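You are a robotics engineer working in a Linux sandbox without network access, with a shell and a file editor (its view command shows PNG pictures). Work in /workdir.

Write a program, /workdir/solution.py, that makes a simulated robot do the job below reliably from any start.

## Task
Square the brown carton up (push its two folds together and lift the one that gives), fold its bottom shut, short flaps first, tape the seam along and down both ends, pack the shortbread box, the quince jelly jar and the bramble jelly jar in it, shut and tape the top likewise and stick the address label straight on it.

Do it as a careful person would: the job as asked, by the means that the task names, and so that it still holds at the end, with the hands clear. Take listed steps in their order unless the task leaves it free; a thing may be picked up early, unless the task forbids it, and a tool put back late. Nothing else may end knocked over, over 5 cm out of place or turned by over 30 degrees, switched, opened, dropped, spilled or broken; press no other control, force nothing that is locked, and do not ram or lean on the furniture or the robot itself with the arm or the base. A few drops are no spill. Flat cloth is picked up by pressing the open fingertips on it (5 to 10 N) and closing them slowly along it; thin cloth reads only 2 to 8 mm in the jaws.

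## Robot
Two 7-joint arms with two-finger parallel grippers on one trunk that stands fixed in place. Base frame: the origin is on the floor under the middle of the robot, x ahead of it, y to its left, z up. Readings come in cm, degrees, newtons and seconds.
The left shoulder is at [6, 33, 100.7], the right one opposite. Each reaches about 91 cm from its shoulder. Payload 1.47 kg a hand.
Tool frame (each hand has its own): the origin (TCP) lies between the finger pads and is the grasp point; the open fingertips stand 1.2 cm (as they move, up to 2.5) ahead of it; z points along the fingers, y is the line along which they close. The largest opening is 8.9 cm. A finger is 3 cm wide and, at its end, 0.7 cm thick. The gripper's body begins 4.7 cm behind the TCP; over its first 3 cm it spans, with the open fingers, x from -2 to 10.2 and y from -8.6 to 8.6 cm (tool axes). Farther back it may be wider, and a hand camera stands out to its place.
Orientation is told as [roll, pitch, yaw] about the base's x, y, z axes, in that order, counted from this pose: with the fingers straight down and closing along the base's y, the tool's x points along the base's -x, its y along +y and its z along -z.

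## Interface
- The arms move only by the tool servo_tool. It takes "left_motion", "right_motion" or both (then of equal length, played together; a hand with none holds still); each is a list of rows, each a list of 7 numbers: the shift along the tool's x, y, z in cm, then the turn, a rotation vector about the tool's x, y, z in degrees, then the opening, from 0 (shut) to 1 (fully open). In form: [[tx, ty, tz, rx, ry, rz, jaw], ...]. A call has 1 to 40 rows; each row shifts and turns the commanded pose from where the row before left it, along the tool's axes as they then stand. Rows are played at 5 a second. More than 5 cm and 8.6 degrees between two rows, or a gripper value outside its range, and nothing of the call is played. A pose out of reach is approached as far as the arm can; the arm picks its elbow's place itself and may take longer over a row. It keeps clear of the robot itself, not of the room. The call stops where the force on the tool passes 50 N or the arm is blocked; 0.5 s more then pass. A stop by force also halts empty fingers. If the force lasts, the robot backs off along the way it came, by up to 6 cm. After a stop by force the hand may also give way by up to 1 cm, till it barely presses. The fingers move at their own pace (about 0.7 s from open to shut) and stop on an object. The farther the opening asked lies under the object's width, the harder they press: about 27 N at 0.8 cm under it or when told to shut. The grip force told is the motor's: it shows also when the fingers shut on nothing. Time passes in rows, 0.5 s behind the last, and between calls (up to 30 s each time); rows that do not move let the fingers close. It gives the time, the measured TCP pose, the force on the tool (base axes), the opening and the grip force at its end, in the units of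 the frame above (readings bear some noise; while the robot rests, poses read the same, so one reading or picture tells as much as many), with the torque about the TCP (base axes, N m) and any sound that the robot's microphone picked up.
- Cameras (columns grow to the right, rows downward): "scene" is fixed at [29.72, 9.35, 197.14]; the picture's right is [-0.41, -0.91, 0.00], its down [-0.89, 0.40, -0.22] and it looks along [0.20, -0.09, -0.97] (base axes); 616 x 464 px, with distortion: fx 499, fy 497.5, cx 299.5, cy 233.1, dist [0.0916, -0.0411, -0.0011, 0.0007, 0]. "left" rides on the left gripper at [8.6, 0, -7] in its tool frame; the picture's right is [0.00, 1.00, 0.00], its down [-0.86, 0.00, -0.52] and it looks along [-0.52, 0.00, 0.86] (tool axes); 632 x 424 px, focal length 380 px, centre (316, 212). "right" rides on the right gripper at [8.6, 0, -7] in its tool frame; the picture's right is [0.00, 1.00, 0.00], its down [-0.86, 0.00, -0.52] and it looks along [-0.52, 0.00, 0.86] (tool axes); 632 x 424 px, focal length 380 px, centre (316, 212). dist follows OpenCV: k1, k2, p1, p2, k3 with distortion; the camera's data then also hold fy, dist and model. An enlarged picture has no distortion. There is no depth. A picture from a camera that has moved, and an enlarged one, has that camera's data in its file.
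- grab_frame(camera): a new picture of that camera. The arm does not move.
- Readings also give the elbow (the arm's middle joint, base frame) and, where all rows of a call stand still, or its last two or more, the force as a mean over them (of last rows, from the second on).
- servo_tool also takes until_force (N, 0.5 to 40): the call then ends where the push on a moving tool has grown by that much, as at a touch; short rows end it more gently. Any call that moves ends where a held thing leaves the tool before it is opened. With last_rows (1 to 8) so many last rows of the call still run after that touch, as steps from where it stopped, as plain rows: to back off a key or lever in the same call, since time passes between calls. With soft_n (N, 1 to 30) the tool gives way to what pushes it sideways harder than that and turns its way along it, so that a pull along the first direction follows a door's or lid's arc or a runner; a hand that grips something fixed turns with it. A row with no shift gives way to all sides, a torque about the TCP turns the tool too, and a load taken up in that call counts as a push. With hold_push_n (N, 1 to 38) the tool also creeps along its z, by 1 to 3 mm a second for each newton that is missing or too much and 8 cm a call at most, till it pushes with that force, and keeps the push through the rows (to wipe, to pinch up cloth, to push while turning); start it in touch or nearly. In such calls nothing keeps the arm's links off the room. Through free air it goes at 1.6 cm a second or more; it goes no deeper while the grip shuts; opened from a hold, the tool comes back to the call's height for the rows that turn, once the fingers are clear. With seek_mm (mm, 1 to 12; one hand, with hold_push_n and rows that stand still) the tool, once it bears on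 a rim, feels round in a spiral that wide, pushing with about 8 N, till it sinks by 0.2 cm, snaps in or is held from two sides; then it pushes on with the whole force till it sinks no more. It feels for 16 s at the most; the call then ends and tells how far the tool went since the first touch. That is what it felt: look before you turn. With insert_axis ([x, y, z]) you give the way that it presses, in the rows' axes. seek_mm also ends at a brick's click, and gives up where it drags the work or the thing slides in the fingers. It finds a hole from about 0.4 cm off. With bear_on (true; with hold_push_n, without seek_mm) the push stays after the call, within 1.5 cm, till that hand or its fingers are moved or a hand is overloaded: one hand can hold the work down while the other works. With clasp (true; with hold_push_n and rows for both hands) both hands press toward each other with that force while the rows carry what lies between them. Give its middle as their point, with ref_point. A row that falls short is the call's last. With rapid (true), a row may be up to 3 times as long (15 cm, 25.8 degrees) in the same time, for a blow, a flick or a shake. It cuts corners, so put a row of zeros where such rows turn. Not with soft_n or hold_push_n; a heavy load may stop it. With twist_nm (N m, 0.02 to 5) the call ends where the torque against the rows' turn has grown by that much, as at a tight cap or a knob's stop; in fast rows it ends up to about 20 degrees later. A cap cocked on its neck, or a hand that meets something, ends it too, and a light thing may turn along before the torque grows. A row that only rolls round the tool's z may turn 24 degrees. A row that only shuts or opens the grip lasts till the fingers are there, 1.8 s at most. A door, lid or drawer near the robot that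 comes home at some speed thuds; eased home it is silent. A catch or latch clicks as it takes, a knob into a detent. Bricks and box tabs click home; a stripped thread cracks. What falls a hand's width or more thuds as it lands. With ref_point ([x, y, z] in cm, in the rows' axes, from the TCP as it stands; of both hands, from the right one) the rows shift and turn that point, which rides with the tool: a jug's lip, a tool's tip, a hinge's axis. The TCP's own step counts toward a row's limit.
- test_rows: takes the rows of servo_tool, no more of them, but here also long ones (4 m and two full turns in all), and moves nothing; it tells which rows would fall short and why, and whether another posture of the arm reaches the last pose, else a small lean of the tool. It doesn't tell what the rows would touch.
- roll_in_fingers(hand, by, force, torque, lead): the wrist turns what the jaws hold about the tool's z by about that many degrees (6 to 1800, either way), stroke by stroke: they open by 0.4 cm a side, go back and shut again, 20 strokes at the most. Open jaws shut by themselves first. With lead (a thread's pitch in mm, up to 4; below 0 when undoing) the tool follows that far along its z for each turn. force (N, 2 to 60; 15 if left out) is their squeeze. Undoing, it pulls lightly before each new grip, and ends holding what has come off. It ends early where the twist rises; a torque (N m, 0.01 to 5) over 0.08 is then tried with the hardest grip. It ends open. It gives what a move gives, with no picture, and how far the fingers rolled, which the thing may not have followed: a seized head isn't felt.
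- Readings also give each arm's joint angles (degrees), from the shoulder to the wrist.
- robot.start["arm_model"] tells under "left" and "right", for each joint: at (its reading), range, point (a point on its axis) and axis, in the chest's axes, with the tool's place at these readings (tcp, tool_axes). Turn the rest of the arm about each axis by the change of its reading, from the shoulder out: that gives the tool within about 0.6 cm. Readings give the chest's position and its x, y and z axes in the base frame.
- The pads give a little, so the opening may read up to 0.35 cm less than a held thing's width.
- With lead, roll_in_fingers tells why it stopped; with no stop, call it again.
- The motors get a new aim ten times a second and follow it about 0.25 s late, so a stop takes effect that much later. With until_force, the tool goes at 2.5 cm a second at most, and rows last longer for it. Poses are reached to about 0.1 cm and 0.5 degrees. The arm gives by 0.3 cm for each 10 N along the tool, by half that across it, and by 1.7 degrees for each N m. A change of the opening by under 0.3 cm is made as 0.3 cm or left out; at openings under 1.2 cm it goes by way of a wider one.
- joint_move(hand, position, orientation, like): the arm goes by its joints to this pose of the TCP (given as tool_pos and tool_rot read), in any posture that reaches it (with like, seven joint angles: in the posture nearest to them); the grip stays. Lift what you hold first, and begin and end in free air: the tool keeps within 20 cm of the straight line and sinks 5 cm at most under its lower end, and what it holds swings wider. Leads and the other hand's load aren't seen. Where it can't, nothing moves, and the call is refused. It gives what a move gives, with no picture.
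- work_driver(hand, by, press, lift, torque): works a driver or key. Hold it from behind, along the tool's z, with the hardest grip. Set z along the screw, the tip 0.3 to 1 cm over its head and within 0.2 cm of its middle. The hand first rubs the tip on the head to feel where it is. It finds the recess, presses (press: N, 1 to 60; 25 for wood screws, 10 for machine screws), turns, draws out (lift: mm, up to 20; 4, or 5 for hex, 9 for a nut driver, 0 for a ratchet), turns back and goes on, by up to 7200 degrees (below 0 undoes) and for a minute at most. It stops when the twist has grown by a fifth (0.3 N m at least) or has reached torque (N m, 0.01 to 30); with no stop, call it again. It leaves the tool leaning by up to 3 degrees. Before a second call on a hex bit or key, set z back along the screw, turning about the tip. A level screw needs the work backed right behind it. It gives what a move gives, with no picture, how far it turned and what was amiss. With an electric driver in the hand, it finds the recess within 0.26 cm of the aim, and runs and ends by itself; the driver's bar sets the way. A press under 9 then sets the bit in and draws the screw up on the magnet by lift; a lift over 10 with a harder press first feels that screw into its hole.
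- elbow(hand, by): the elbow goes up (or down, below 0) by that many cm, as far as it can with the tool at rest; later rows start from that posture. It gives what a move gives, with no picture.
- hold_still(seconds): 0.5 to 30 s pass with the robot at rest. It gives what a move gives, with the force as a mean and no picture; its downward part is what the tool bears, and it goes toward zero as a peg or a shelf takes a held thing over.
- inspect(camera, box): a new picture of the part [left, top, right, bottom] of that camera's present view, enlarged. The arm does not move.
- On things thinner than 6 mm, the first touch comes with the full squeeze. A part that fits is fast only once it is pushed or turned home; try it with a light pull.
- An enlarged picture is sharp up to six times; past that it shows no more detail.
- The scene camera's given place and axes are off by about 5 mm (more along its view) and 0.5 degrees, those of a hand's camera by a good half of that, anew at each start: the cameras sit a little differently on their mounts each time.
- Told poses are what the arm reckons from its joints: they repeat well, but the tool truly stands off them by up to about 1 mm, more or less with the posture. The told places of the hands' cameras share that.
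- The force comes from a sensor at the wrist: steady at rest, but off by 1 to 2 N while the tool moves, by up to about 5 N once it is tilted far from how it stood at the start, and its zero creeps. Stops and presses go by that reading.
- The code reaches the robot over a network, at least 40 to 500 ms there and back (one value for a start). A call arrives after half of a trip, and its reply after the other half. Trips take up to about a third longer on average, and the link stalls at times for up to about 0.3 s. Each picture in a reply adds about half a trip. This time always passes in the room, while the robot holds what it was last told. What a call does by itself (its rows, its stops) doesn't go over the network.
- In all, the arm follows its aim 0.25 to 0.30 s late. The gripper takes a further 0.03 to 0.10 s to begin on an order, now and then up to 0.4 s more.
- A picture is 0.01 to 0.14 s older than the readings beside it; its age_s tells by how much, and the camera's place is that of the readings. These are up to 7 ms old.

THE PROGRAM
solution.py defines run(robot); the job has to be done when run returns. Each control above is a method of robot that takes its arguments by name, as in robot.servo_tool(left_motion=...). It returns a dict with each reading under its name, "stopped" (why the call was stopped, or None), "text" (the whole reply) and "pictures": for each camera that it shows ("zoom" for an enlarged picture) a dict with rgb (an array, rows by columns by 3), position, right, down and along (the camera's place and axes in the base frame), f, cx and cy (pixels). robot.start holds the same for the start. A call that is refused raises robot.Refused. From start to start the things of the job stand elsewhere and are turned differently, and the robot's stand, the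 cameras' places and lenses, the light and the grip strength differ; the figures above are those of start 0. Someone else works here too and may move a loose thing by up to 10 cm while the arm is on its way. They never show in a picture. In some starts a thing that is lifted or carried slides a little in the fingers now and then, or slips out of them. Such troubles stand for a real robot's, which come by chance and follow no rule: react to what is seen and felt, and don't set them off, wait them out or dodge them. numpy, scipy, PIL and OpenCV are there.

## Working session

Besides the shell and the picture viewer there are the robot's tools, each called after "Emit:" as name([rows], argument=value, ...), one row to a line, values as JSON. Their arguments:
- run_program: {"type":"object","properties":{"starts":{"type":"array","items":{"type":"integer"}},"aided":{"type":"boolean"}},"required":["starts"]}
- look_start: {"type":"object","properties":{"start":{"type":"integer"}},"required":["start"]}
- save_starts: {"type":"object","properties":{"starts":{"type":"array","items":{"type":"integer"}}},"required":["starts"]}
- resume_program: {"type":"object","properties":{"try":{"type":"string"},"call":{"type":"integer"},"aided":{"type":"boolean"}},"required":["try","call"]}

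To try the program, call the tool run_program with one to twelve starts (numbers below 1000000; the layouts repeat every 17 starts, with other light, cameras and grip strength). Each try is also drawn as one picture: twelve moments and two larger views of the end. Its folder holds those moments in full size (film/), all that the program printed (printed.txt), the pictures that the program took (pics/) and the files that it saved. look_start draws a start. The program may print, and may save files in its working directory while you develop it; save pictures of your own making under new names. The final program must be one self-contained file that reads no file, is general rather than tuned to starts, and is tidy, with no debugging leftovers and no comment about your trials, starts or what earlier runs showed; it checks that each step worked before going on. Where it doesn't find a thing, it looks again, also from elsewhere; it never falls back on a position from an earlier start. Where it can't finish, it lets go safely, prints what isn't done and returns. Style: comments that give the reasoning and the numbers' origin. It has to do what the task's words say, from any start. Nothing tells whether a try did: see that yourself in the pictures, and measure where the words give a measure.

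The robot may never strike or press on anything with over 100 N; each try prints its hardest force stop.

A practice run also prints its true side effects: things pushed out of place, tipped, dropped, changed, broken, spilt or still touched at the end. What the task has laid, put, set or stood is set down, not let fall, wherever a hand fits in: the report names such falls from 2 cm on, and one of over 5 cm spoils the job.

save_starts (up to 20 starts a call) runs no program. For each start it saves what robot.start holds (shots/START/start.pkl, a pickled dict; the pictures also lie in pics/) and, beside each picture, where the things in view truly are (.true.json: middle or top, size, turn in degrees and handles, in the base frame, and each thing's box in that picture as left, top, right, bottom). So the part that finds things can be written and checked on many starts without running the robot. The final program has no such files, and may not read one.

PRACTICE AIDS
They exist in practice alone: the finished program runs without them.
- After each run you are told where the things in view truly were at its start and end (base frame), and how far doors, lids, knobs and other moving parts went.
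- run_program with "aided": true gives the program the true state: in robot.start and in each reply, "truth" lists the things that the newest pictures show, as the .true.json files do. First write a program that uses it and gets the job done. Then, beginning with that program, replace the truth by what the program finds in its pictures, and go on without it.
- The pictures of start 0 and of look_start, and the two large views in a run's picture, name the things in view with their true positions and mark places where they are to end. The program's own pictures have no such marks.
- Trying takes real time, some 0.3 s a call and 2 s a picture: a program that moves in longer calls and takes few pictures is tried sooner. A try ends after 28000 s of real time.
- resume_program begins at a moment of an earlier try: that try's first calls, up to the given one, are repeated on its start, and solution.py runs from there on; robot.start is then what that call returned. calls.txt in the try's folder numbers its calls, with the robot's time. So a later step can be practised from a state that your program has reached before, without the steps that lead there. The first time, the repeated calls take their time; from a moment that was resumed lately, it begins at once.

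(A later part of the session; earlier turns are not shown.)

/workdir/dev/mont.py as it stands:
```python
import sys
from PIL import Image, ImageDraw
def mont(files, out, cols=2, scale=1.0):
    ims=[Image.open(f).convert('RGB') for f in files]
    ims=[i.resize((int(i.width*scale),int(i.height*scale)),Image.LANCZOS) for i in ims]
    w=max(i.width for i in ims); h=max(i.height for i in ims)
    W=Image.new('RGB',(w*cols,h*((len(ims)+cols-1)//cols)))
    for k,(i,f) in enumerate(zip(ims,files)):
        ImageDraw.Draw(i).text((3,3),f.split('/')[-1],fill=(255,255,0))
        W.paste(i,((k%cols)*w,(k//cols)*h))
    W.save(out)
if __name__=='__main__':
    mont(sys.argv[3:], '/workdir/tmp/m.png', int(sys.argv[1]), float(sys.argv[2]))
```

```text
truly, at the end (base frame, cm): brown carton middle [67.9, -5.0, 78.7], turned -90.0 degrees; address label middle [58.7, -5.1, 83.5], turned 0.0 degrees; brown carton right top flap middle [61.7, -12.6, 82.9], turned to 89.7 degrees (shut 90.0, open 0.0); brown carton right wall middle [61.7, -15.7, 78.7], turned to 89.7 degrees (shut 90.0, open 0.0); brown carton back top flap middle [58.6, -5.0, 83.3], turned to 90.1 degrees (shut 90.0, open 0.0); brown carton front top flap middle [64.8, -5.0, 83.3], turned to 90.1 degrees (shut 90.0, open 0.0); red tape gun middle [72.0, -43.8, 76.9], turned 5.0 degrees; brown carton left top flap middle [61.7, 2.6, 82.9], turned to 89.7 degrees (shut 90.0, open 0.0); brown carton back wall middle [55.5, -5.1, 78.7], turned to 90.3 degrees (shut 90.0, open 0.0); brown carton left wall middle [61.7, 5.7, 78.7], turned to 89.7 degrees (shut 90.0, open 0.0); label stand middle [62.4, -60.6, 77.7], turned -87.0 degrees
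truly, parts that move: brown carton back bottom flap turns from 90 (shut) to 0 (open) degrees: 0 at the start, 0 to 91.7 on the way, 90 at the end; brown carton back wall turns from 90 (shut) to 0 (open) degrees: 178 at the start, 45 to 178 on the way, 90.3 at the end; brown carton front bottom flap turns from 90 (shut) to 0 (open) degrees: 0 at the start, 0 to 90.5 on the way, 90 at the end; brown carton left bottom flap turns from 90 (shut) to 0 (open) degrees: 0 at the start, 0 to 113.7 on the way, 89.6 at the end; brown carton back top flap turns from 90 (shut) to 0 (open) degrees: 0 at the start, -1.3 to 90.5 on the way, 90.1 at the end; brown carton left wall turns from 90 (shut) to 0 (open) degrees: 2 at the start, 2 to 135 on the way, 89.7 at the end; brown carton front top flap turns from 90 (shut) to 0 (open) degrees: 0 at the start, -0.2 to 92 on the way, 90.1 at the end; brown carton left top flap turns from 90 (shut) to 0 (open) degrees: 0 at the start, -2.7 to 114.3 on the way, 89.7 at the end
The carton is packed, taped and labelled.

start 119: the program ran to its end; ended at 1394 s after 655 calls; force stops 0; side effects: none; picture: runs/091_start119/film.png
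truly, at the start (base frame, cm): brown carton middle [69.4, 10.8, 74.2], turned -93.0 degrees; shortbread box middle [64.6, 41.2, 76.2], turned -163.0 degrees; brown carton inside top [65.5, 11.0, 80.3], turned -93.0 degrees; quince jelly jar middle [55.6, 31.9, 77.0], turned -65.0 degrees; bramble jelly jar middle [71.6, 27.9, 77.0], turned -4.0 degrees; address label middle [62.9, -43.2, 81.5], turned -75.0 degrees; brown carton left bottom flap middle [62.4, 15.6, 74.8], turned to 0.0 degrees (shut 90.0, open 0.0); brown carton right bottom flap middle [61.4, -5.4, 74.4], turned to -0.0 degrees (shut 90.0, open 0.0); brown carton front bottom flap middle [61.8, 11.1, 74.2], turned to 0.0 degrees (shut 90.0, open 0.0); brown carton back bottom flap middle [61.3, -0.9, 75.0], turned to 0.0 degrees (shut 90.0, open 0.0); brown carton left wall middle [69.6, 15.3, 74.8], turned to 2.0 degrees (shut 90.0, open 0.0)
truly, at the end (base frame, cm): brown carton middle [67.9, 4.8, 78.7], turned -90.0 degrees; address label middle [58.8, 4.4, 83.5], turned 0.0 degrees; brown carton left top flap middle [61.8, 12.4, 82.9], turned to 89.7 degrees (shut 90.0, open 0.0); brown carton left wall middle [61.8, 15.5, 78.7], turned to 89.7 degrees (shut 90.0, open 0.0); label stand middle [65.5, -42.5, 77.7], turned -75.0 degrees; brown carton back top flap middle [58.6, 4.8, 83.3], turned to 90.1 degrees (shut 90.0, open 0.0); red tape gun middle [72.0, -23.8, 76.9], turned 5.0 degrees; brown carton front top flap middle [64.9, 4.8, 83.3], turned to 90.1 degrees (shut 90.0, open 0.0); brown carton right top flap middle [61.7, -2.8, 82.9], turned to 89.7 degrees (shut 90.0, open 0.0); brown carton right wall middle [61.7, -5.9, 78.7], turned to 89.7 degrees (shut 90.0, open 0.0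); brown carton back wall middle [55.6, 4.8, 78.7], turned to 90.3 degrees (shut 90.0, open 0.0)
truly, parts that move: brown carton left bottom flap turns from 90 (shut) to 0 (open) degrees: 0 at the start, 0 to 114.4 on the way, 89.6 at the end; brown carton right bottom flap turns from 90 (shut) to 0 (open) degrees: -0 at the start, -0 to 113.5 on the way, 89.6 at the end; brown carton front bottom flap turns from 90 (shut) to 0 (open) degrees: 0 at the start, 0 to 90.5 on the way, 90 at the end; brown carton back bottom flap turns from 90 (shut) to 0 (open) degrees: 0 at the start, 0 to 91.5 on the way, 90 at the end; brown carton left wall turns from 90 (shut) to 0 (open) degrees: 2 at the start, 2 to 135 on the way, 89.7 at the end; brown carton left top flap turns from 90 (shut) to 0 (open) degrees: 0 at the start, -2.4 to 114.2 on the way, 89.7 at the end; brown carton front top flap turns from 90 (shut) to 0 (open) degrees: 0 at the start, -0.2 to 91.9 on the way, 90.1 at the end; brown carton right wall turns from 90 (shut) to 0 (open) degrees: 2 at the start, 2 to 90.1 on the way, 89.7 at the end
The carton is packed, taped and labelled.

start 120: the program ran to its end; ended at 1912 s after 790 calls; force stops 0; side effects: none; picture: runs/091_start120/film.png
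truly, at the start (base frame, cm): brown carton middle [61.6, 18.0, 74.2], turned -82.0 degrees; shortbread box middle [65.6, 47.2, 76.2], turned 8.0 degrees; brown carton inside top [57.7, 17.4, 80.3], turned -82.0 degrees; quince jelly jar middle [61.3, 36.7, 77.0], turned 139.0 degrees; bramble jelly jar middle [77.8, 28.8, 77.0], turned 150.0 degrees; address label middle [61.9, -36.2, 81.5], turned -78.0 degrees; brown carton back bottom flap middle [55.7, 5.0, 75.0], turned to 0.0 degrees (shut 90.0, open 0.0); brown carton back wall middle [63.2, 6.1, 75.0], turned to 178.0 degrees (shut 90.0, open 0.0); brown carton left bottom flap middle [53.8, 21.4, 74.8], turned to 0.0 degrees (shut 90.0, open 0.0); brown carton left wall middle [60.9, 22.4, 74.8], turned to 2.0 degrees (shut 90.0, open 0.0); brown carton front bottom flap middle [54.0, 16.9, 74.2], turned to 0.0 degrees (shut 90.0, open 0.0); red tape gun middle [71.9, -18.8, 76.9], turned 5.0 degrees; brown carton back top flap middle [70.8, 7.1, 75.0], turned to 0.0 degrees (shut 90.0, open 0.0); brown carton left top flap middle [68.1, 23.4, 74.8], turned to 0.0 degrees (shut 90.0, open 0.0); label stand middle [64.5, -35.6, 77.7], turned -78.0 degrees; brown carton front top flap middle [69.1, 19.0, 74.2], turned to 0.0 degrees (shut 90.0, open 0.0)
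truly, at the end (base frame, cm): brown carton middle [67.8, 9.9, 78.7], turned -90.0 degrees; address label middle [58.7, 9.7, 83.5], turned 0.0 degrees; brown carton left top flap middle [61.6, 17.5, 82.9], turned to 89.7 degrees (shut 90.0, open 0.0); brown carton left wall middle [61.6, 20.6, 78.7], turned to 89.6 degrees (shut 90.0, open 0.0); label stand middle [64.5, -35.6, 77.7], turned -78.0 degrees; brown carton back top flap middle [58.5, 9.9, 83.3], turned to 90.1 degrees (shut 90.0, open 0.0); brown carton front top flap middle [64.7, 9.9, 83.3], turned to 90.1 degrees (shut 90.0, open 0.0); brown carton back wall middle [55.4, 9.9, 78.7], turned to 90.4 degrees (shut 90.0, open 0.0); red tape gun middle [72.1, -18.6, 76.9], turned 5.0 degrees; brown carton right top flap middle [61.6, 2.3, 82.9], turned to 89.7 degrees (shut 90.0, open 0.0); brown carton right wall middle [61.6, -0.8, 78.7], turned to 89.6 degrees (shut 90.0, open 0.0)
truly, parts that move: brown carton back bottom flap turns from 90 (shut) to 0 (open) degrees: 0 at the start, 0 to 91.2 on the way, 90 at the end; brown carton back wall turns from 90 (shut) to 0 (open) degrees: 178 at the start, 45 to 178 on the way, 90.4 at the end; brown carton left bottom flap turns from 90 (shut) to 0 (open) degrees: 0 at the start, 0 to 113.9 on the way, 89.6 at the end; brown carton left wall turns from 90 (shut) to 0 (open) degrees: 2 at the start, 2 to 135 on the way, 89.6 at the end; brown carton front bottom flap turns from 90 (shut) to 0 (open) degrees: 0 at the start, 0 to 90.5 on the way, 90 at the end; brown carton back top flap turns from 90 (shut) to 0 (open) degrees: 0 at the start, -2.6 to 90.4 on the way, 90.1 at the end; brown carton left top flap turns from 90 (shut) to 0 (open) degrees: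 0 at the start, -3.7 to 114.7 on the way, 89.7 at the end; brown carton front top flap turns from 90 (shut) to 0 (open) degrees: 0 at the start, 0 to 91.9 on the way, 90.1 at the end
The carton is packed, taped and labelled.

start 121: the program ran to its end; ended at 1341 s after 629 calls; force stops 0; side effects: none; picture: runs/091_start121/film.png
truly, at the start (base frame, cm): brown carton middle [59.8, 9.5, 74.2], turned -94.0 degrees; shortbread box middle [62.1, 31.8, 76.2], turned -88.0 degrees; brown carton inside top [55.9, 9.8, 80.3], turned -94.0 degrees; quince jelly jar middle [70.6, 38.7, 77.0], turned -37.0 degrees; bramble jelly jar middle [71.6, 25.7, 77.0], turned 85.0 degrees; address label middle [65.9, -41.1, 81.5], turned -65.0 degrees; brown carton back bottom flap middle [51.3, -1.9, 75.0], turned to 0.0 degrees (shut 90.0, open 0.0); brown carton back wall middle [58.9, -2.4, 75.0], turned to 178.0 degrees (shut 90.0, open 0.0); brown carton front bottom flap middle [52.2, 10.1, 74.2], turned to 0.0 degrees (shut 90.0, open 0.0); brown carton left bottom flap middle [52.9, 14.6, 74.8], turned to 0.0 degrees (shut 90.0, open 0.0); brown carton back top flap middle [66.5, -3.0, 75.0], turned to 0.0 degrees (shut 90.0, open 0.0); brown carton left wall middle [60.2, 14.0, 74.8], turned to 2.0 degrees (shut 90.0, open 0.0); brown carton front top flap middle [67.4, 8.9, 74.2], turned to 0.0 degrees (shut 90.0, open 0.0); red tape gun middle [71.9, -23.8, 76.9], turned 5.0 degrees; brown carton left top flap middle [67.4, 13.5, 74.8], turned to 0.0 degrees (shut 90.0, open 0.0)
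truly, at the end (base frame, cm): brown carton middle [67.6, 5.3, 78.7], turned -90.0 degrees; address label middle [58.5, 4.9, 83.5], turned 0.0 degrees; brown carton left top flap middle [61.4, 12.9, 82.9], turned to 89.8 degrees (shut 90.0, open 0.0); brown carton left wall middle [61.4, 15.9, 78.7], turned to 89.7 degrees (shut 90.0, open 0.0); label stand middle [68.4, -40.0, 77.7], turned -65.0 degrees; brown carton back top flap middle [58.3, 5.2, 83.3], turned to 90.1 degrees (shut 90.0, open 0.0); brown carton front top flap middle [64.5, 5.3, 83.3], turned to 90.1 degrees (shut 90.0, open 0.0); red tape gun middle [71.3, -22.4, 76.9], turned 4.0 degrees; brown carton right top flap middle [61.4, -2.4, 82.9], turned to 89.8 degrees (shut 90.0, open 0.0); brown carton back wall middle [55.2, 5.2, 78.7], turned to 90.3 degrees (shut 90.0, open 0.0); brown carton right wall middle [61.4, -5.4, 78.7], turned to 89.7 degrees (shut 90.0, open 0.0)
truly, parts that move: brown carton back bottom flap turns from 90 (shut) to 0 (open) degrees: 0 at the start, 0 to 91 on the way, 90 at the end; brown carton back wall turns from 90 (shut) to 0 (open) degrees: 178 at the start, 45 to 178 on the way, 90.3 at the end; brown carton front bottom flap turns from 90 (shut) to 0 (open) degrees: 0 at the start, 0 to 90.5 on the way, 90 at the end; brown carton left bottom flap turns from 90 (shut) to 0 (open) degrees: 0 at the start, 0 to 114.6 on the way, 89.6 at the end; brown carton back top flap turns from 90 (shut) to 0 (open) degrees: 0 at the start, -6.6 to 90.5 on the way, 90.1 at the end; brown carton left wall turns from 90 (shut) to 0 (open) degrees: 2 at the start, 2 to 135 on the way, 89.7 at the end; brown carton front top flap turns from 90 (shut) to 0 (open) degrees: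 0 at the start, -0.2 to 91.9 on the way, 90.1 at the end; brown carton left top flap turns from 90 (shut) to 0 (open) degrees: 0 at the start, -2.7 to 115.1 on the way, 89.8 at the end
The carton is packed, taped and labelled.

start 122: the program ran to its end; ended at 1485 s after 627 calls; force stops 0; side effects: none; picture: runs/091_start122/film.png
truly, at the start (base frame, cm): shortbread box middle [72.4, 39.2, 76.2], turned 94.0 degrees; brown carton inside top [61.7, 8.0, 80.3], turned -107.0 degrees; quince jelly jar middle [64.6, 28.5, 77.0], turned -107.0 degrees; bramble jelly jar middle [76.4, 27.5, 77.0], turned -69.0 degrees; address label middle [65.5, -38.3, 81.5], turned -100.0 degrees; brown carton right bottom flap middle [53.7, -6.7, 74.4], turned to -0.0 degrees (shut 90.0, open 0.0); brown carton back bottom flap middle [54.6, -2.3, 75.0], turned to 0.0 degrees (shut 90.0, open 0.0); brown carton back wall middle [61.9, -4.6, 75.0], turned to 178.0 degrees (shut 90.0, open 0.0); brown carton front bottom flap middle [58.2, 9.1, 74.2], turned to 0.0 degrees (shut 90.0, open 0.0); brown carton back top flap middle [69.2, -6.8, 75.0], turned to 0.0 degrees (shut 90.0, open 0.0); brown carton left bottom flap middle [59.9, 13.3, 74.8], turned to 0.0 degrees (shut 90.0, open 0.0); brown carton left wall middle [66.8, 11.2, 74.8], turned to 2.0 degrees (shut 90.0, open 0.0); brown carton front top flap middle [72.8, 4.6, 74.2], turned to 0.0 degrees (shut 90.0, open 0.0); red tape gun middle [71.9, -23.8, 76.9], turned 5.0 degrees; brown carton left top flap middle [73.7, 9.0, 74.8], turned to 0.0 degrees (shut 90.0, open 0.0)
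truly, at the end (base frame, cm): brown carton middle [67.9, 4.9, 78.7], turned -90.0 degrees; address label middle [58.8, 4.6, 83.5], turned 0.0 degrees; brown carton left top flap middle [61.7, 12.5, 82.9], turned to 89.7 degrees (shut 90.0, open 0.0); brown carton left wall middle [61.6, 15.5, 78.7], turned to 89.6 degrees (shut 90.0, open 0.0); label stand middle [68.1, -38.8, 77.7], turned -100.0 degrees; brown carton back top flap middle [58.6, 4.8, 83.3], turned to 90.1 degrees (shut 90.0, open 0.0); brown carton front top flap middle [64.8, 4.9, 83.3], turned to 90.1 degrees (shut 90.0, open 0.0); red tape gun middle [72.6, -23.7, 76.9], turned 4.0 degrees; brown carton right top flap middle [61.7, -2.8, 82.9], turned to 89.7 degrees (shut 90.0, open 0.0); brown carton right wall middle [61.7, -5.8, 78.7], turned to 89.6 degrees (shut 90.0, open 0.0); brown carton back wall middle [55.5, 4.8, 78.7], turned to 90.4 degrees (shut 90.0, open 0.0)
truly, parts that move: brown carton right bottom flap turns from 90 (shut) to 0 (open) degrees: -0 at the start, -0 to 113.8 on the way, 89.6 at the end; brown carton back bottom flap turns from 90 (shut) to 0 (open) degrees: 0 at the start, 0 to 91.5 on the way, 90 at the end; brown carton back wall turns from 90 (shut) to 0 (open) degrees: 178 at the start, 45 to 178 on the way, 90.4 at the end; brown carton front bottom flap turns from 90 (shut) to 0 (open) degrees: 0 at the start, 0 to 90.5 on the way, 90 at the end; brown carton back top flap turns from 90 (shut) to 0 (open) degrees: 0 at the start, -5.2 to 90.5 on the way, 90.1 at the end; brown carton left bottom flap turns from 90 (shut) to 0 (open) degrees: 0 at the start, 0 to 114.4 on the way, 89.6 at the end; brown carton left wall turns from 90 (shut) to 0 (open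) degrees: 2 at the start, 2 to 135 on the way, 89.6 at the end; brown carton front top flap turns from 90 (shut) to 0 (open) degrees: 0 at the start, -0.4 to 91.8 on the way, 90.1 at the end
The carton is packed, taped and labelled.

start 123: the program ran to its end; ended at 1075 s after 488 calls; force stops 0; side effects: none; picture: runs/091_start123/film.png
truly, at the start (base frame, cm): shortbread box middle [66.1, 31.8, 76.2], turned 108.0 degrees; brown carton inside top [57.2, 10.7, 80.3], turned -94.0 degrees; quince jelly jar middle [80.0, 28.0, 77.0], turned -91.0 degrees; bramble jelly jar middle [63.0, 46.3, 77.0], turned 30.0 degrees; address label middle [70.8, -40.8, 81.5], turned -74.0 degrees; brown carton back bottom flap middle [52.6, -1.0, 75.0], turned to 0.0 degrees (shut 90.0, open 0.0); brown carton back wall middle [60.3, -1.6, 75.0], turned to 178.0 degrees (shut 90.0, open 0.0); brown carton front bottom flap middle [53.5, 11.0, 74.2], turned to 0.0 degrees (shut 90.0, open 0.0); brown carton back top flap middle [67.9, -2.1, 75.0], turned to 0.0 degrees (shut 90.0, open 0.0); brown carton left bottom flap middle [54.3, 15.4, 74.8], turned to 0.0 degrees (shut 90.0, open 0.0); brown carton left wall middle [61.5, 14.9, 74.8], turned to 2.0 degrees (shut 90.0, open 0.0); brown carton front top flap middle [68.8, 9.8, 74.2], turned to 0.0 degrees (shut 90.0, open 0.0); brown carton left top flap middle [68.7, 14.3, 74.8], turned to 0.0 degrees (shut 90.0, open 0.0); red tape gun middle [71.9, -23.8, 76.9], turned 5.0 degrees
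truly, at the end (base frame, cm): brown carton middle [67.1, 4.3, 78.7], turned -59.0 degrees; shortbread box middle [63.4, -1.5, 76.8], turned -148.0 degrees; brown carton inside top [61.8, 1.1, 74.8], turned -59.0 degrees; quince jelly jar middle [63.1, 5.2, 77.5], turned -53.0 degrees; address label middle [70.8, -40.8, 81.5], turned -74.0 degrees; brown carton left top flap middle [57.8, 7.6, 83.1], turned to 86.5 degrees (shut 90.0, open 0.0); brown carton left wall middle [56.2, 10.2, 78.7], turned to 89.6 degrees (shut 90.0, open 0.0); label stand middle [73.4, -40.1, 77.7], turned -74.0 degrees; brown carton right top flap middle [65.8, -5.4, 83.1], turned to 86.1 degrees (shut 90.0, open 0.0); brown carton front top flap middle [65.0, 3.1, 85.2], turned to 51.1 degrees (shut 90.0, open 0.0); brown carton back top flap middle [58.5, -1.0, 85.4], turned to 46.8 degrees (shut 90.0, open 0.0); brown carton right wall middle [67.4, -8.0, 78.7], turned to 89.6 degrees (shut 90.0, open 0.0); red tape gun middle [81.9, -15.3, 78.9], turned -142.0 degrees; brown carton back wall middle [56.5, -2.2, 78.7], turned to 90.4 degrees (shut 90.0, open 0.0); brown carton right bottom flap middle [65.8, -5.4, 74.5], turned to 89.6 degrees (shut 90.0, open 0.0); brown carton front bottom flap middle [64.4, 2.7, 74.2], turned to 90.0 degrees (shut 90.0, open 0.0)
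truly, parts that move: brown carton back bottom flap turns from 90 (shut) to 0 (open) degrees: 0 at the start, 0 to 91.4 on the way, 90 at the end; brown carton back wall turns from 90 (shut) to 0 (open) degrees: 178 at the start, 45 to 178 on the way, 90.4 at the end; brown carton front bottom flap turns from 90 (shut) to 0 (open) degrees: 0 at the start, 0 to 90.5 on the way, 90 at the end; brown carton back top flap turns from 90 (shut) to 0 (open) degrees: 0 at the start, -1.2 to 90.5 on the way, 46.8 at the end; brown carton left bottom flap turns from 90 (shut) to 0 (open) degrees: 0 at the start, 0 to 114.5 on the way, 89.6 at the end; brown carton left wall turns from 90 (shut) to 0 (open) degrees: 2 at the start, 2 to 135 on the way, 89.6 at the end; brown carton front top flap turns from 90 (shut) to 0 (open) degrees: 0 at the start, -0.6 to 91.8 on the way, 51.1 at the end; brown carton left top flap turns from 90 (shut) to 0 (open) degrees: 0 at the start, -3.3 to 114 on the way, 86.5 at the end
Stopped, since the tape gun is not to be seen. Not done: taping the top, sticking the label on.

start 124: the program ran to its end; ended at 1468 s after 672 calls; force stops 0; side effects: none; picture: runs/091_start124/film.png
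truly, at the start (base frame, cm): brown carton middle [65.4, -17.5, 74.2], turned -130.0 degrees; shortbread box middle [69.1, 5.6, 76.2], turned -119.0 degrees; brown carton inside top [62.4, -14.9, 80.3], turned -130.0 degrees; quince jelly jar middle [58.1, 1.5, 77.0], turned -50.0 degrees; bramble jelly jar middle [57.8, 17.1, 77.0], turned -154.0 degrees; address label middle [65.4, -68.9, 81.5], turned -94.0 degrees; brown carton right wall middle [54.7, -30.1, 74.4], turned to 2.0 degrees (shut 90.0, open 0.0); brown carton right bottom flap middle [49.2, -25.4, 74.4], turned to -0.0 degrees (shut 90.0, open 0.0); brown carton back wall middle [57.7, -26.6, 75.0], turned to 178.0 degrees (shut 90.0, open 0.0); brown carton back bottom flap middle [51.8, -21.7, 75.0], turned to 0.0 degrees (shut 90.0, open 0.0); brown carton right top flap middle [60.3, -34.8, 74.4], turned to -0.0 degrees (shut 90.0, open 0.0); brown carton back top flap middle [63.5, -31.6, 75.0], turned to 0.0 degrees (shut 90.0, open 0.0); brown carton left bottom flap middle [62.8, -9.4, 74.8], turned to 0.0 degrees (shut 90.0, open 0.0); brown carton front bottom flap middle [59.5, -12.6, 74.2], turned to 0.0 degrees (shut 90.0, open 0.0); brown carton front top flap middle [71.2, -22.4, 74.2], turned to 0.0 degrees (shut 90.0, open 0.0); brown carton left wall middle [68.3, -14.0, 74.8], turned to 2.0 degrees (shut 90.0, open 0.0)
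truly, at the end (base frame, cm): brown carton middle [67.8, -5.0, 78.7], turned -90.0 degrees; address label middle [58.6, -5.2, 83.5], turned -1.0 degrees; brown carton right top flap middle [61.6, -12.6, 82.9], turned to 89.7 degrees (shut 90.0, open 0.0); brown carton right wall middle [61.6, -15.7, 78.7], turned to 89.7 degrees (shut 90.0, open 0.0); brown carton back top flap middle [58.5, -5.0, 83.3], turned to 90.1 degrees (shut 90.0, open 0.0); brown carton front top flap middle [64.7, -5.0, 83.3], turned to 90.1 degrees (shut 90.0, open 0.0); brown carton left top flap middle [61.7, 2.6, 82.9], turned to 89.7 degrees (shut 90.0, open 0.0); brown carton back wall middle [55.4, -5.0, 78.7], turned to 90.3 degrees (shut 90.0, open 0.0); brown carton left wall middle [61.6, 5.7, 78.7], turned to 89.7 degrees (shut 90.0, open 0.0); red tape gun middle [72.0, -54.0, 76.9], turned 5.0 degrees
truly, parts that move: brown carton right wall turns from 90 (shut) to 0 (open) degrees: 2 at the start, 2 to 90.1 on the way, 89.7 at the end; brown carton right bottom flap turns from 90 (shut) to 0 (open) degrees: -0 at the start, -0 to 114 on the way, 89.6 at the end; brown carton back wall turns from 90 (shut) to 0 (open) degrees: 178 at the start, 45 to 178 on the way, 90.3 at the end; brown carton back bottom flap turns from 90 (shut) to 0 (open) degrees: 0 at the start, 0 to 91.7 on the way, 90 at the end; brown carton right top flap turns from 90 (shut) to 0 (open) degrees: -0 at the start, -1.1 to 113.9 on the way, 89.7 at the end; brown carton back top flap turns from 90 (shut) to 0 (open) degrees: 0 at the start, -2.9 to 90.4 on the way, 90.1 at the end; brown carton left bottom flap turns from 90 (shut) to 0 (open) degrees: 0 at the start, 0 to 113.6 on the way, 89.6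 at the end; brown carton front bottom flap turns from 90 (shut) to 0 (open) degrees: 0 at the start, 0 to 90.5 on the way, 90 at the end
The carton is packed, taped and labelled.

start 125: the program ran to its end; ended at 1471 s after 689 calls; force stops 0; side effects: none; picture: runs/091_start125/film.png
truly, at the start (base frame, cm): brown carton middle [66.4, 1.6, 74.2], turned -69.0 degrees; shortbread box middle [75.1, 32.3, 76.2], turned -120.0 degrees; brown carton inside top [62.7, 0.2, 80.3], turned -69.0 degrees; quince jelly jar middle [60.0, 21.8, 77.0], turned -177.0 degrees; bramble jelly jar middle [70.8, 19.6, 77.0], turned 42.0 degrees; address label middle [70.4, -46.1, 81.5], turned -116.0 degrees; brown carton back bottom flap middle [63.5, -12.3, 75.0], turned to 0.0 degrees (shut 90.0, open 0.0); brown carton front bottom flap middle [59.2, -1.1, 74.2], turned to 0.0 degrees (shut 90.0, open 0.0); brown carton right bottom flap middle [65.5, -16.4, 74.4], turned to -0.0 degrees (shut 90.0, open 0.0); brown carton left bottom flap middle [58.0, 3.2, 74.8], turned to 0.0 degrees (shut 90.0, open 0.0); brown carton back wall middle [70.6, -9.6, 75.0], turned to 178.0 degrees (shut 90.0, open 0.0); brown carton left wall middle [64.8, 5.8, 74.8], turned to 2.0 degrees (shut 90.0, open 0.0); red tape gun middle [71.9, -28.8, 76.9], turned 5.0 degrees; brown carton back top flap middle [77.8, -6.9, 75.0], turned to 0.0 degrees (shut 90.0, open 0.0)
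truly, at the end (base frame, cm): brown carton middle [67.8, -0.2, 78.7], turned -90.0 degrees; address label middle [58.6, -0.5, 83.5], turned 0.0 degrees; brown carton right top flap middle [61.6, -7.9, 82.9], turned to 89.7 degrees (shut 90.0, open 0.0); brown carton left top flap middle [61.6, 7.4, 82.9], turned to 89.7 degrees (shut 90.0, open 0.0); brown carton right wall middle [61.6, -10.9, 78.7], turned to 89.8 degrees (shut 90.0, open 0.0); brown carton left wall middle [61.6, 10.4, 78.7], turned to 89.8 degrees (shut 90.0, open 0.0); red tape gun middle [72.7, -28.7, 76.9], turned 5.0 degrees; label stand middle [72.9, -47.3, 77.7], turned -116.0 degrees; brown carton back top flap middle [58.5, -0.2, 83.3], turned to 90.1 degrees (shut 90.0, open 0.0); brown carton front top flap middle [64.7, -0.2, 83.3], turned to 90.1 degrees (shut 90.0, open 0.0); brown carton back wall middle [55.4, -0.2, 78.7], turned to 90.2 degrees (shut 90.0, open 0.0)
truly, parts that move: brown carton back bottom flap turns from 90 (shut) to 0 (open) degrees: 0 at the start, 0 to 91.3 on the way, 90 at the end; brown carton front bottom flap turns from 90 (shut) to 0 (open) degrees: 0 at the start, 0 to 90.5 on the way, 90 at the end; brown carton right bottom flap turns from 90 (shut) to 0 (open) degrees: -0 at the start, -0 to 113.8 on the way, 89.6 at the end; brown carton left bottom flap turns from 90 (shut) to 0 (open) degrees: 0 at the start, 0 to 113.7 on the way, 89.6 at the end; brown carton back wall turns from 90 (shut) to 0 (open) degrees: 178 at the start, 45 to 178 on the way, 90.2 at the end; brown carton left wall turns from 90 (shut) to 0 (open) degrees: 2 at the start, 2 to 135 on the way, 89.8 at the end; brown carton back top flap turns from 90 (shut) to 0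 (open) degrees: 0 at the start, -7 to 90.5 on the way, 90.1 at the end; brown carton left top flap turns from 90 (shut) to 0 (open) degrees: 0 at the start, -3.2 to 114.2 on the way, 89.7 at the end
The carton is packed, taped and labelled.

start 126: the program ran to its end; ended at 1404 s after 652 calls; force stops 0; side effects: none; picture: runs/091_start126/film.png
truly, at the start (base frame, cm): brown carton middle [61.8, 20.3, 74.2], turned -75.0 degrees; shortbread box middle [75.4, 40.4, 76.2], turned -26.0 degrees; brown carton inside top [58.0, 19.3, 80.3], turned -75.0 degrees; quince jelly jar middle [62.7, 39.0, 77.0], turned -6.0 degrees; bramble jelly jar middle [57.9, 55.7, 77.0], turned -175.0 degrees; address label middle [66.7, -32.0, 81.5], turned -125.0 degrees; brown carton back bottom flap middle [57.5, 6.8, 75.0], turned to 0.0 degrees (shut 90.0, open 0.0); brown carton back wall middle [64.9, 8.8, 75.0], turned to 178.0 degrees (shut 90.0, open 0.0); brown carton front bottom flap middle [54.4, 18.4, 74.2], turned to 0.0 degrees (shut 90.0, open 0.0); brown carton left bottom flap middle [53.6, 22.8, 74.8], turned to 0.0 degrees (shut 90.0, open 0.0); brown carton back top flap middle [72.3, 10.8, 75.0], turned to 0.0 degrees (shut 90.0, open 0.0); red tape gun middle [71.9, -13.8, 76.9], turned 5.0 degrees; brown carton left wall middle [60.6, 24.7, 74.8], turned to 2.0 degrees (shut 90.0, open 0.0); brown carton left top flap middle [67.6, 26.6, 74.8], turned to 0.0 degrees (shut 90.0, open 0.0); brown carton front top flap middle [69.2, 22.3, 74.2], turned to 0.0 degrees (shut 90.0, open 0.0)
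truly, at the end (base frame, cm): brown carton middle [67.7, 14.9, 78.7], turned -90.0 degrees; address label middle [58.5, 14.7, 83.5], turned 0.0 degrees; brown carton left top flap middle [61.5, 22.5, 82.9], turned to 89.7 degrees (shut 90.0, open 0.0); brown carton back top flap middle [58.4, 14.9, 83.3], turned to 90.1 degrees (shut 90.0, open 0.0); brown carton left wall middle [61.5, 25.6, 78.7], turned to 89.7 degrees (shut 90.0, open 0.0); brown carton front top flap middle [64.6, 14.9, 83.3], turned to 90.1 degrees (shut 90.0, open 0.0); brown carton back wall middle [55.3, 14.8, 78.7], turned to 90.3 degrees (shut 90.0, open 0.0); label stand middle [68.9, -33.5, 77.7], turned -125.0 degrees; brown carton right top flap middle [61.5, 7.3, 82.9], turned to 89.7 degrees (shut 90.0, open 0.0); brown carton right wall middle [61.5, 4.2, 78.7], turned to 89.7 degrees (shut 90.0, open 0.0); red tape gun middle [71.8, -13.7, 76.9], turned 5.0 degrees
truly, parts that move: brown carton back bottom flap turns from 90 (shut) to 0 (open) degrees: 0 at the start, 0 to 91.5 on the way, 90 at the end; brown carton back wall turns from 90 (shut) to 0 (open) degrees: 178 at the start, 45 to 178 on the way, 90.3 at the end; brown carton front bottom flap turns from 90 (shut) to 0 (open) degrees: 0 at the start, 0 to 90.5 on the way, 90 at the end; brown carton left bottom flap turns from 90 (shut) to 0 (open) degrees: 0 at the start, 0 to 114.1 on the way, 89.6 at the end; brown carton back top flap turns from 90 (shut) to 0 (open) degrees: 0 at the start, -4.7 to 90.4 on the way, 90.1 at the end; brown carton left wall turns from 90 (shut) to 0 (open) degrees: 2 at the start, 2 to 135 on the way, 89.7 at the end; brown carton left top flap turns from 90 (shut) to 0 (open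) degrees: 0 at the start, -3.5 to 114.1 on the way, 89.7 at the end; brown carton front top flap turns from 90 (shut) to 0 (open) degrees: 0 at the start, -0.1 to 91.9 on the way, 90.1 at the end
The carton is packed, taped and labelled.
```

```bash
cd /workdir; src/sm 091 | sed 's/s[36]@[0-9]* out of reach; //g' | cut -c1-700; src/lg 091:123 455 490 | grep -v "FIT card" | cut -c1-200
```

```text
5 (L5) 686 calls {'park': 7, 'place_flat': 1} | s0@29 the left hand lost what it held [note:496]; s3 snap; s6 snap
112 (L10) 666 calls {'park': 2, 'place_flat': 1} | s3 snap; s6@466 the tape gun sits askew in the fingers [held_roller:1475]; s6 snap
117 (L15) 663 calls {'park': 2, 'place_flat': 1} | s3 snap; s6@469 the tape gun sits askew in the fingers [held_roller:1475]; s6 snap
118 (L16) 712 calls {'park': 4, 'place_flat': 2} | s3 snap; s4@360 the shortbread box does not go into its place [pack:1120]; s6 snap
119 (L0) 655 calls {'park': 2, 'place_flat': 1} | s3 snap; s4@341 the fingers missed the quince jelly jar [take:1055]; s6 snap
120 (L1) 790 calls {'park': 2, 'place_flat': 1} | s3@182 the tape gun sits askew in the fingers [held_roller:1475]; s3@204 the tape gun sits askew in the fingers [held_roller:1475]; s3@226 the tape gun sits askew in the fingers [held_roller:1475]; s3@248 the tape gun sits askew in the fingers [held_roller:1475]; s3@270 the tape gun sits askew in the fingers [held_roller:1475]; s3@292 the tape gun sits askew in the fingers [held_roller:1475]; s3 snap; s6@591 the tape gun sits askew in the fingers [held_roller:1475]; s6 snap
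121 (L2) 629 calls {'park': 2, 'place_flat': 1} | s3 snap; s6 snap
122 (L3) 627 calls {'park': 2, 'place_flat': 1} | s3 snap; s6 snap
123 (L4) 488 calls {'park': 4, 'place_flat': 1} | s3 snap; s6@471 the right hand lost what it held [note:496]; s6@488 the tape gun is not to be seen [overviews:743]
124 (L5) 672 calls {'park': 6, 'place_flat': 1} | s3 snap; s6 snap; s7@589 REFUSED
125 (L6) 689 calls {'park': 4, 'place_flat': 1} | s3@194 the tape gun sits askew in the fingers [held_roller:1475]; s3 snap; s4@353 the left hand lost what it held [note:496]; s6 snap
126 (L7) 652 calls {'park': 4, 'place_flat': 1} | s3 snap; s6 snap
455 [1008] see_carton:761 L 44.2,14.2,109.6 F 0,-0,0 w3.6
456 [1009] see_carton:761 L 44.2,14.2,109.6 F 0,-0,0 w8.8
457 PIC v457_left see_carton:761
458 [1011] see_carton:761 L 55.1,31.1,106.0 F -0,-0,0 w8.8
459 [1013] see_carton:761 R 44.2,-12.1,109.6 F -0,0,0 w3.6
460 [1015] see_carton:761 R 44.2,-12.1,109.6 F 0,0,0 w8.9
461 PIC v461_right see_carton:761
462 [1018] see_carton:761 R 55.0,-30.9,106.0 F 0,0,0 w8.9
   TRUE [67.1, 4.3, 78.7] -59.0 90 bbf=90 btf=47 bw=90 ftf=51 lbf=90 ltf=86 lw=90 rbf=90 rtf=86 rw=90
463 [1024] find_gun:1406 R 61.9,-26.4,97.1 F 0,0,0 w8.9
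464 PIC v464_right find_gun:1407
   FIT red lv5.0 [] -> [63.16, -26.51] 4.6 [] m1.00
465 [1027] pick_gun:1460 R 65.9,-26.3,84.2 F 0,0,0 w5.3
466 [1030] pick_gun:1461 R 66.0,-26.3,77.1 F -0,0,0 w5.3
467 [1032] pick_gun:1462 R 66.0,-26.3,77.1 F -1,0,0 w2.2
468 PIC v468_right see_handle:1481
   HANDLE [140.9, 8.7] [-6.5, 1.7, 0.2, 2.8, 0.0, 0.2]
469 [1040] pick_gun:1468 R 70.0,-20.4,98.3 F 0,0,-4 w2.2
470 PIC v470_right see_handle:1481
   HANDLE [142.1, 8.7] [-6.6, 1.8, 0.2, 2.7, -0.0, 0.2]
471 [1042] run_tape:1552 L 55.0,31.1,106.0 F -0,-0,0 w8.8 stopped (right hand): the held thing left the tool
!!  Dropped the right hand lost what it held ['action:1657', 'run_tape:1552', 'travel:593', 'note:496']
472 [1043] withdraw:839 R 66.5,-21.1,101.9 F 0,0,0 w0.0
473 [1046] withdraw:844 R 55.0,-31.0,106.0 F 0,0,0 w0.0
474 [1051] find_gun:1406 R 61.9,-26.6,97.1 F -0,0,0 w0.0
475 [1052] find_gun:1406 R 61.9,-26.6,97.1 F 0,0,0 w8.9
476 PIC v476_right find_gun:1407
   FIT red lv5.0 [] -> [58.0, -34.0] -19.4 [] m0.00
477 [1058] overviews:742 R 46.8,-30.0,113.0 F 0,0,0 w8.9
478 PIC v478_right overviews:742
479 [1060] overviews:742 R 55.0,-31.0,106.0 F 0,0,0 w8.9
   FIT red lv5.0 [] -> [76.88, -5.07] -43.7 [] m0.03
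480 [1062] overviews:742 R 46.8,-55.0,113.0 F -0,0,0 w8.9
481 PIC v481_right overviews:742
482 [1065] overviews:742 R 55.0,-31.1,106.0 F -0,0,0 w8.9
   FIT red lv5.0 [] -> [79.5, -65.5] 0.0 [] m0.00
483 [1068] overviews:742 R 46.8,-8.0,113.0 F 0,0,0 w8.9
484 PIC v484_right overviews:742
485 [1070] overviews:742 R 55.0,-31.1,106.0 F 0,-0,1 w8.9
   FIT red lv5.0 [] -> [89.35, -9.32] 57.6 [] m0.05
486 [1072] overviews:742 R 46.9,-42.1,113.0 F 0,0,0 w8.9
487 PIC v487_right overviews:742
488 [1075] overviews:742 R 54.9,-31.0,106.0 F 0,0,0 w8.9
   FIT red lv5.0 [] -> [92.81, -24.52] 97.0 [] m0.00
!!  Failed the tape gun is not to be seen ['gun_is_home:1641', 'find_gun:1411', 'search:746', 'overviews:743']
===== end 488
```

```bash
cd /workdir; python dev/mont.py 2 1 $(ls runs/091_start123/v*_right.png | tail -5 | head -4)
```

```text
(no output)
```

View /workdir/tmp/m.png

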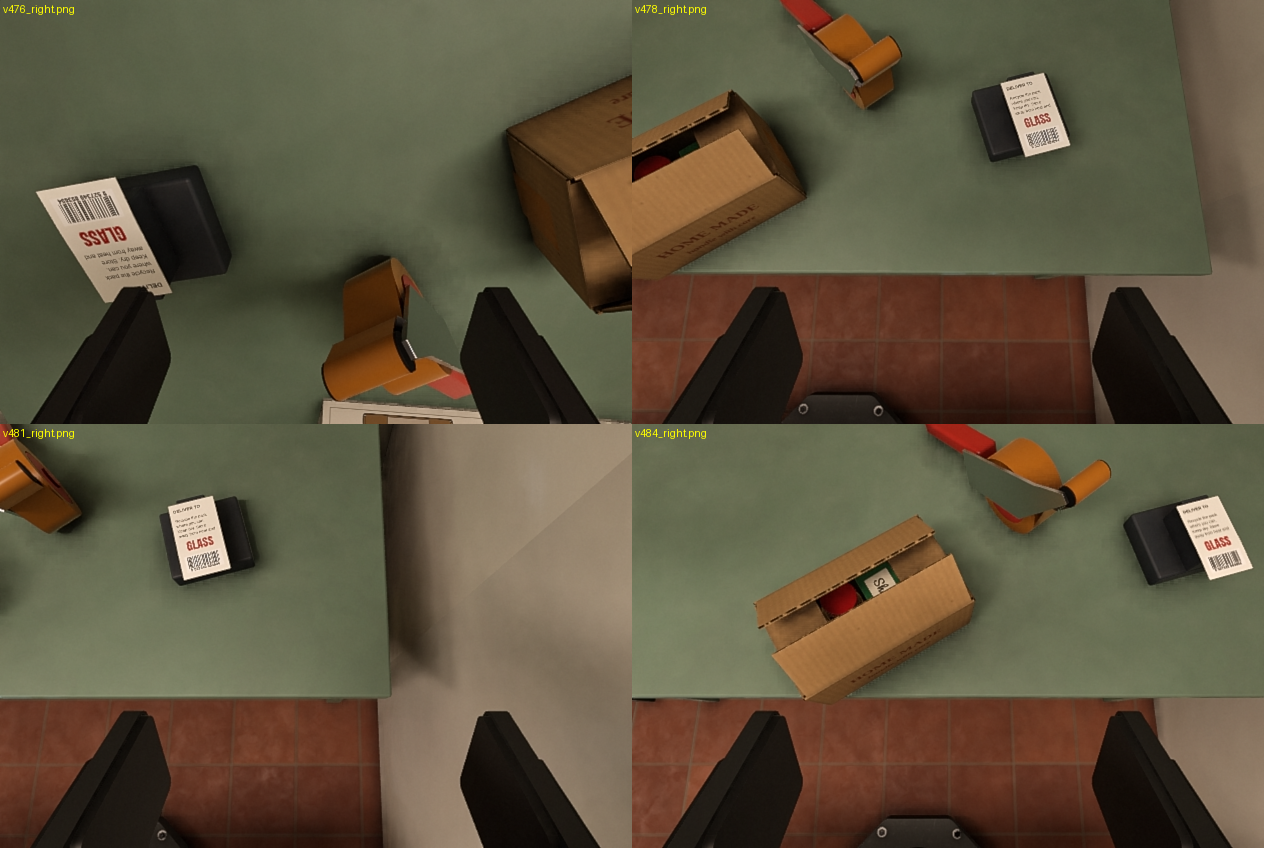

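```bash
cd /workdir; for s in 120 117 125 112; do echo $s; src/lg 091:$s "HANDLE|askew" | cut -c1-90; done; grep -h -m1 -i "grasp_force" runs/091_start120/calls.txt | head -2; src/lg 091:120 176 200 | grep -v "FIT card" | cut -c1-150
```

```text
120
   HANDLE [138.8, 8.7] [-6.6, 1.6, 0.2, 2.7, -0.1, 0.2]
   HANDLE [148.8, 8.7] [-6.8, 1.8, 0.6, 2.6, 0.0, 0.1]
!!  Setback the tape gun sits askew in the fingers ['attempt:819', 'get_ready:1653', 'pick
   HANDLE [141.95, 8.7] [-6.6, 1.7, 0.2, 2.7, -0.0, 0.1]
   HANDLE [156.55, 8.7] [-6.8, 1.8, 0.7, 2.5, 0.1, -0.0]
!!  Setback the tape gun sits askew in the fingers ['attempt:819', 'get_ready:1653', 'pick
   HANDLE [138.9, 8.7] [-6.7, 1.7, 0.1, 2.6, -0.0, 0.2]
   HANDLE [149.65, 8.7] [-6.9, 1.8, 0.5, 2.4, 0.1, 0.1]
!!  Setback the tape gun sits askew in the fingers ['attempt:819', 'get_ready:1653', 'pick
   HANDLE [138.7, 8.7] [-6.7, 1.6, 0.2, 2.6, -0.0, 0.2]
   HANDLE [149.2, 8.7] [-6.9, 1.9, 0.6, 2.4, 0.1, 0.1]
!!  Setback the tape gun sits askew in the fingers ['attempt:819', 'get_ready:1653', 'pick
   HANDLE [136.35, 8.7] [-6.7, 1.7, 0.2, 2.7, 0.0, 0.3]
   HANDLE [120.35, 8.7] [-7.0, 1.8, 1.0, 2.4, 0.0, 1.2]
!!  Setback the tape gun sits askew in the fingers ['attempt:819', 'get_ready:1653', 'pick
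   HANDLE [138.95, 8.7] [-6.7, 1.7, 0.2, 2.7, -0.0, 0.2]
   HANDLE [155.0, 8.7] [-6.9, 1.7, 0.8, 2.5, 0.0, 0.1]
!!  Setback the tape gun sits askew in the fingers ['attempt:819', 'get_ready:1653', 'pick
   HANDLE [139.2, 8.7] [-6.7, 1.8, 0.3, 2.7, -0.1, 0.2]
   HANDLE [140.2, 8.7] [-6.7, 1.7, 0.2, 2.7, 0.0, 0.3]
   HANDLE [139.45, 8.7] [-6.6, 1.8, 0.2, 2.7, 0.0, 0.2]
   HANDLE [140.05, 8.7] [-6.8, 1.7, 0.2, 2.5, 0.0, 0.2]
   HANDLE [156.5, 8.2] [-7.0, 1.8, 0.8, 2.3, 0.1, -0.0]
!!  Setback the tape gun sits askew in the fingers ['attempt:819', 'get_ready:1653', 'pick
   HANDLE [137.1, 8.7] [-6.7, 1.7, 0.3, 2.7, -0.1, 0.3]
   HANDLE [138.65, 8.7] [-6.6, 1.8, 0.3, 2.7, 0.1, 0.3]
   HANDLE [138.25, 8.7] [-6.7, 1.8, 0.3, 2.7, 0.0, 0.3]
117
   HANDLE [131.35, 8.03] [-6.6, 1.8, 0.2, 2.8, -0.0, 0.2]
   HANDLE [132.75, 8.03] [-6.5, 1.7, 0.2, 2.9, -0.1, 0.2]
   HANDLE [132.1, 8.05] [-6.5, 1.7, 0.2, 2.8, -0.0, 0.2]
   HANDLE [131.15, 8.15] [-6.5, 1.8, 0.2, 2.9, 0.0, 0.2]
   HANDLE [139.95, 7.91] [-6.5, 1.8, 0.6, 2.8, 0.0, 0.1]
!!  Setback the tape gun sits askew in the fingers ['attempt:819', 'get_ready:1653', 'pick
   HANDLE [130.3, 8.05] [-6.5, 1.8, 0.2, 2.8, 0.1, 0.2]
   HANDLE [131.5, 8.07] [-6.7, 1.7, 0.3, 2.7, -0.1, 0.3]
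   HANDLE [130.8, 8.05] [-6.5, 1.7, 0.2, 2.8, 0.0, 0.3]
125
   HANDLE [141.75, 8.7] [-6.5, 1.8, 0.2, 2.8, 0.0, 0.2]
   HANDLE [154.3, 8.7] [-6.4, 1.7, 0.7, 2.8, -0.1, 0.1]
!!  Setback the tape gun sits askew in the fingers ['attempt:819', 'get_ready:1653', 'pick
   HANDLE [142.25, 8.7] [-6.6, 1.8, 0.1, 2.7, 0.0, 0.2]
   HANDLE [144.15, 8.7] [-6.4, 1.6, 0.3, 2.9, -0.1, 0.3]
   HANDLE [143.7, 8.7] [-6.5, 1.7, 0.2, 2.8, -0.0, 0.3]
   HANDLE [144.25, 8.7] [-6.5, 1.8, 0.1, 2.9, 0.1, 0.1]
   HANDLE [146.25, 8.7] [-6.5, 1.6, 0.3, 2.9, -0.1, 0.2]
   HANDLE [145.65, 8.7] [-6.5, 1.6, 0.2, 3.0, -0.1, 0.2]
112
   HANDLE [127.0, 8.7] [-6.4, 1.8, 0.2, 2.9, 0.0, 0.2]
   HANDLE [127.85, 8.27] [-6.7, 1.7, 0.7, 2.7, -0.0, 0.4]
   HANDLE [124.9, 8.24] [-6.7, 1.7, 0.8, 2.7, -0.0, 0.4]
   HANDLE [128.0, 8.7] [-6.5, 1.7, 0.2, 2.9, 0.0, 0.2]
   HANDLE [136.65, 8.7] [-6.6, 1.7, 0.6, 2.7, 0.1, 0.1]
!!  Setback the tape gun sits askew in the fingers ['attempt:819', 'get_ready:1653', 'pick
   HANDLE [125.7, 8.7] [-6.4, 1.8, 0.4, 2.9, 0.0, 0.4]
   HANDLE [126.6, 8.7] [-6.4, 1.7, 0.4, 2.9, 0.0, 0.4]
   HANDLE [123.45, 8.7] [-6.5, 1.7, 0.4, 2.9, 0.0, 0.4]
176 PIC v176_right find_gun:1407
   FIT red lv5.0 [] -> [62.59, -21.32] 4.9 [] m1.00
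177 [425] pick_gun:1460 R 65.4,-21.0,84.1 F -1,1,-1 w5.4
178 [428] pick_gun:1461 R 65.5,-21.0,77.1 F -0,1,0 w5.4
179 [430] pick_gun:1462 R 65.4,-21.0,77.1 F -0,1,-0 w2.2
180 PIC v180_right see_handle:1481
   HANDLE [138.8, 8.7] [-6.6, 1.6, 0.2, 2.7, -0.1, 0.2]
181 [439] pick_gun:1468 R 69.8,-14.7,98.3 F 0,0,-5 w2.2
182 PIC v182_right see_handle:1481
   HANDLE [148.8, 8.7] [-6.8, 1.8, 0.6, 2.6, 0.0, 0.1]
!!  Setback the tape gun sits askew in the fingers ['attempt:819', 'get_ready:1653', 'pick_gun:1469', 'held_roller:1475']
183 [442] stand_aside:731 L 48.1,56.3,111.0 F 0,-0,-0 w8.9
184 [450] return_gun:1498 R 65.6,-20.7,78.4 F -2,1,-0 w2.2
185 [453] return_gun:1499 R 65.5,-21.0,77.2 F -2,0,2 w2.2 stopped in row 6 (right hand): the force on the tool changed by as much as was asked; the co
186 [454] return_gun:1501 R 65.5,-21.0,77.2 F -0,1,-1 w5.3
187 [456] return_gun:1502 R 65.5,-20.9,99.2 F -0,1,-1 w5.3
188 [460] return_gun:1503 R 55.0,-31.0,106.0 F -0,1,-0 w5.3
189 [463] withdraw:844 L 55.0,31.2,106.0 F 0,-0,0 w8.9
190 [466] see_carton:761 L 44.4,19.5,109.7 F -1,0,0 w8.9
191 PIC v191_left see_carton:761
192 [469] see_carton:761 L 55.1,31.0,106.0 F 0,-0,-0 w8.9
193 [471] see_carton:761 R 44.3,-6.7,109.7 F -0,0,-0 w5.3
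194 [472] see_carton:761 R 44.3,-6.7,109.7 F 0,0,-0 w8.9
195 PIC v195_right see_carton:761
196 [475] see_carton:761 R 55.0,-31.0,106.0 F -1,1,-0 w8.9
   TRUE [56.6, 2.7, 84.6] -54.0 90 bbf=50 bw=90 fbf=48 lbf=86 lw=90 rbf=86 rw=90
197 [491] find_gun:1406 R 61.4,-21.4,97.1 F -0,1,-0 w8.9
198 PIC v198_right find_gun:1407
   FIT red lv5.0 [] -> [62.71, -21.15] 4.5 [] m0.99
199 [494] pick_gun:1460 R 65.5,-21.1,84.2 F -0,1,-0 w5.3
200 [499] pick_gun:1461 R 65.5,-20.9,77.0 F -0,0,-0 w5.3
```

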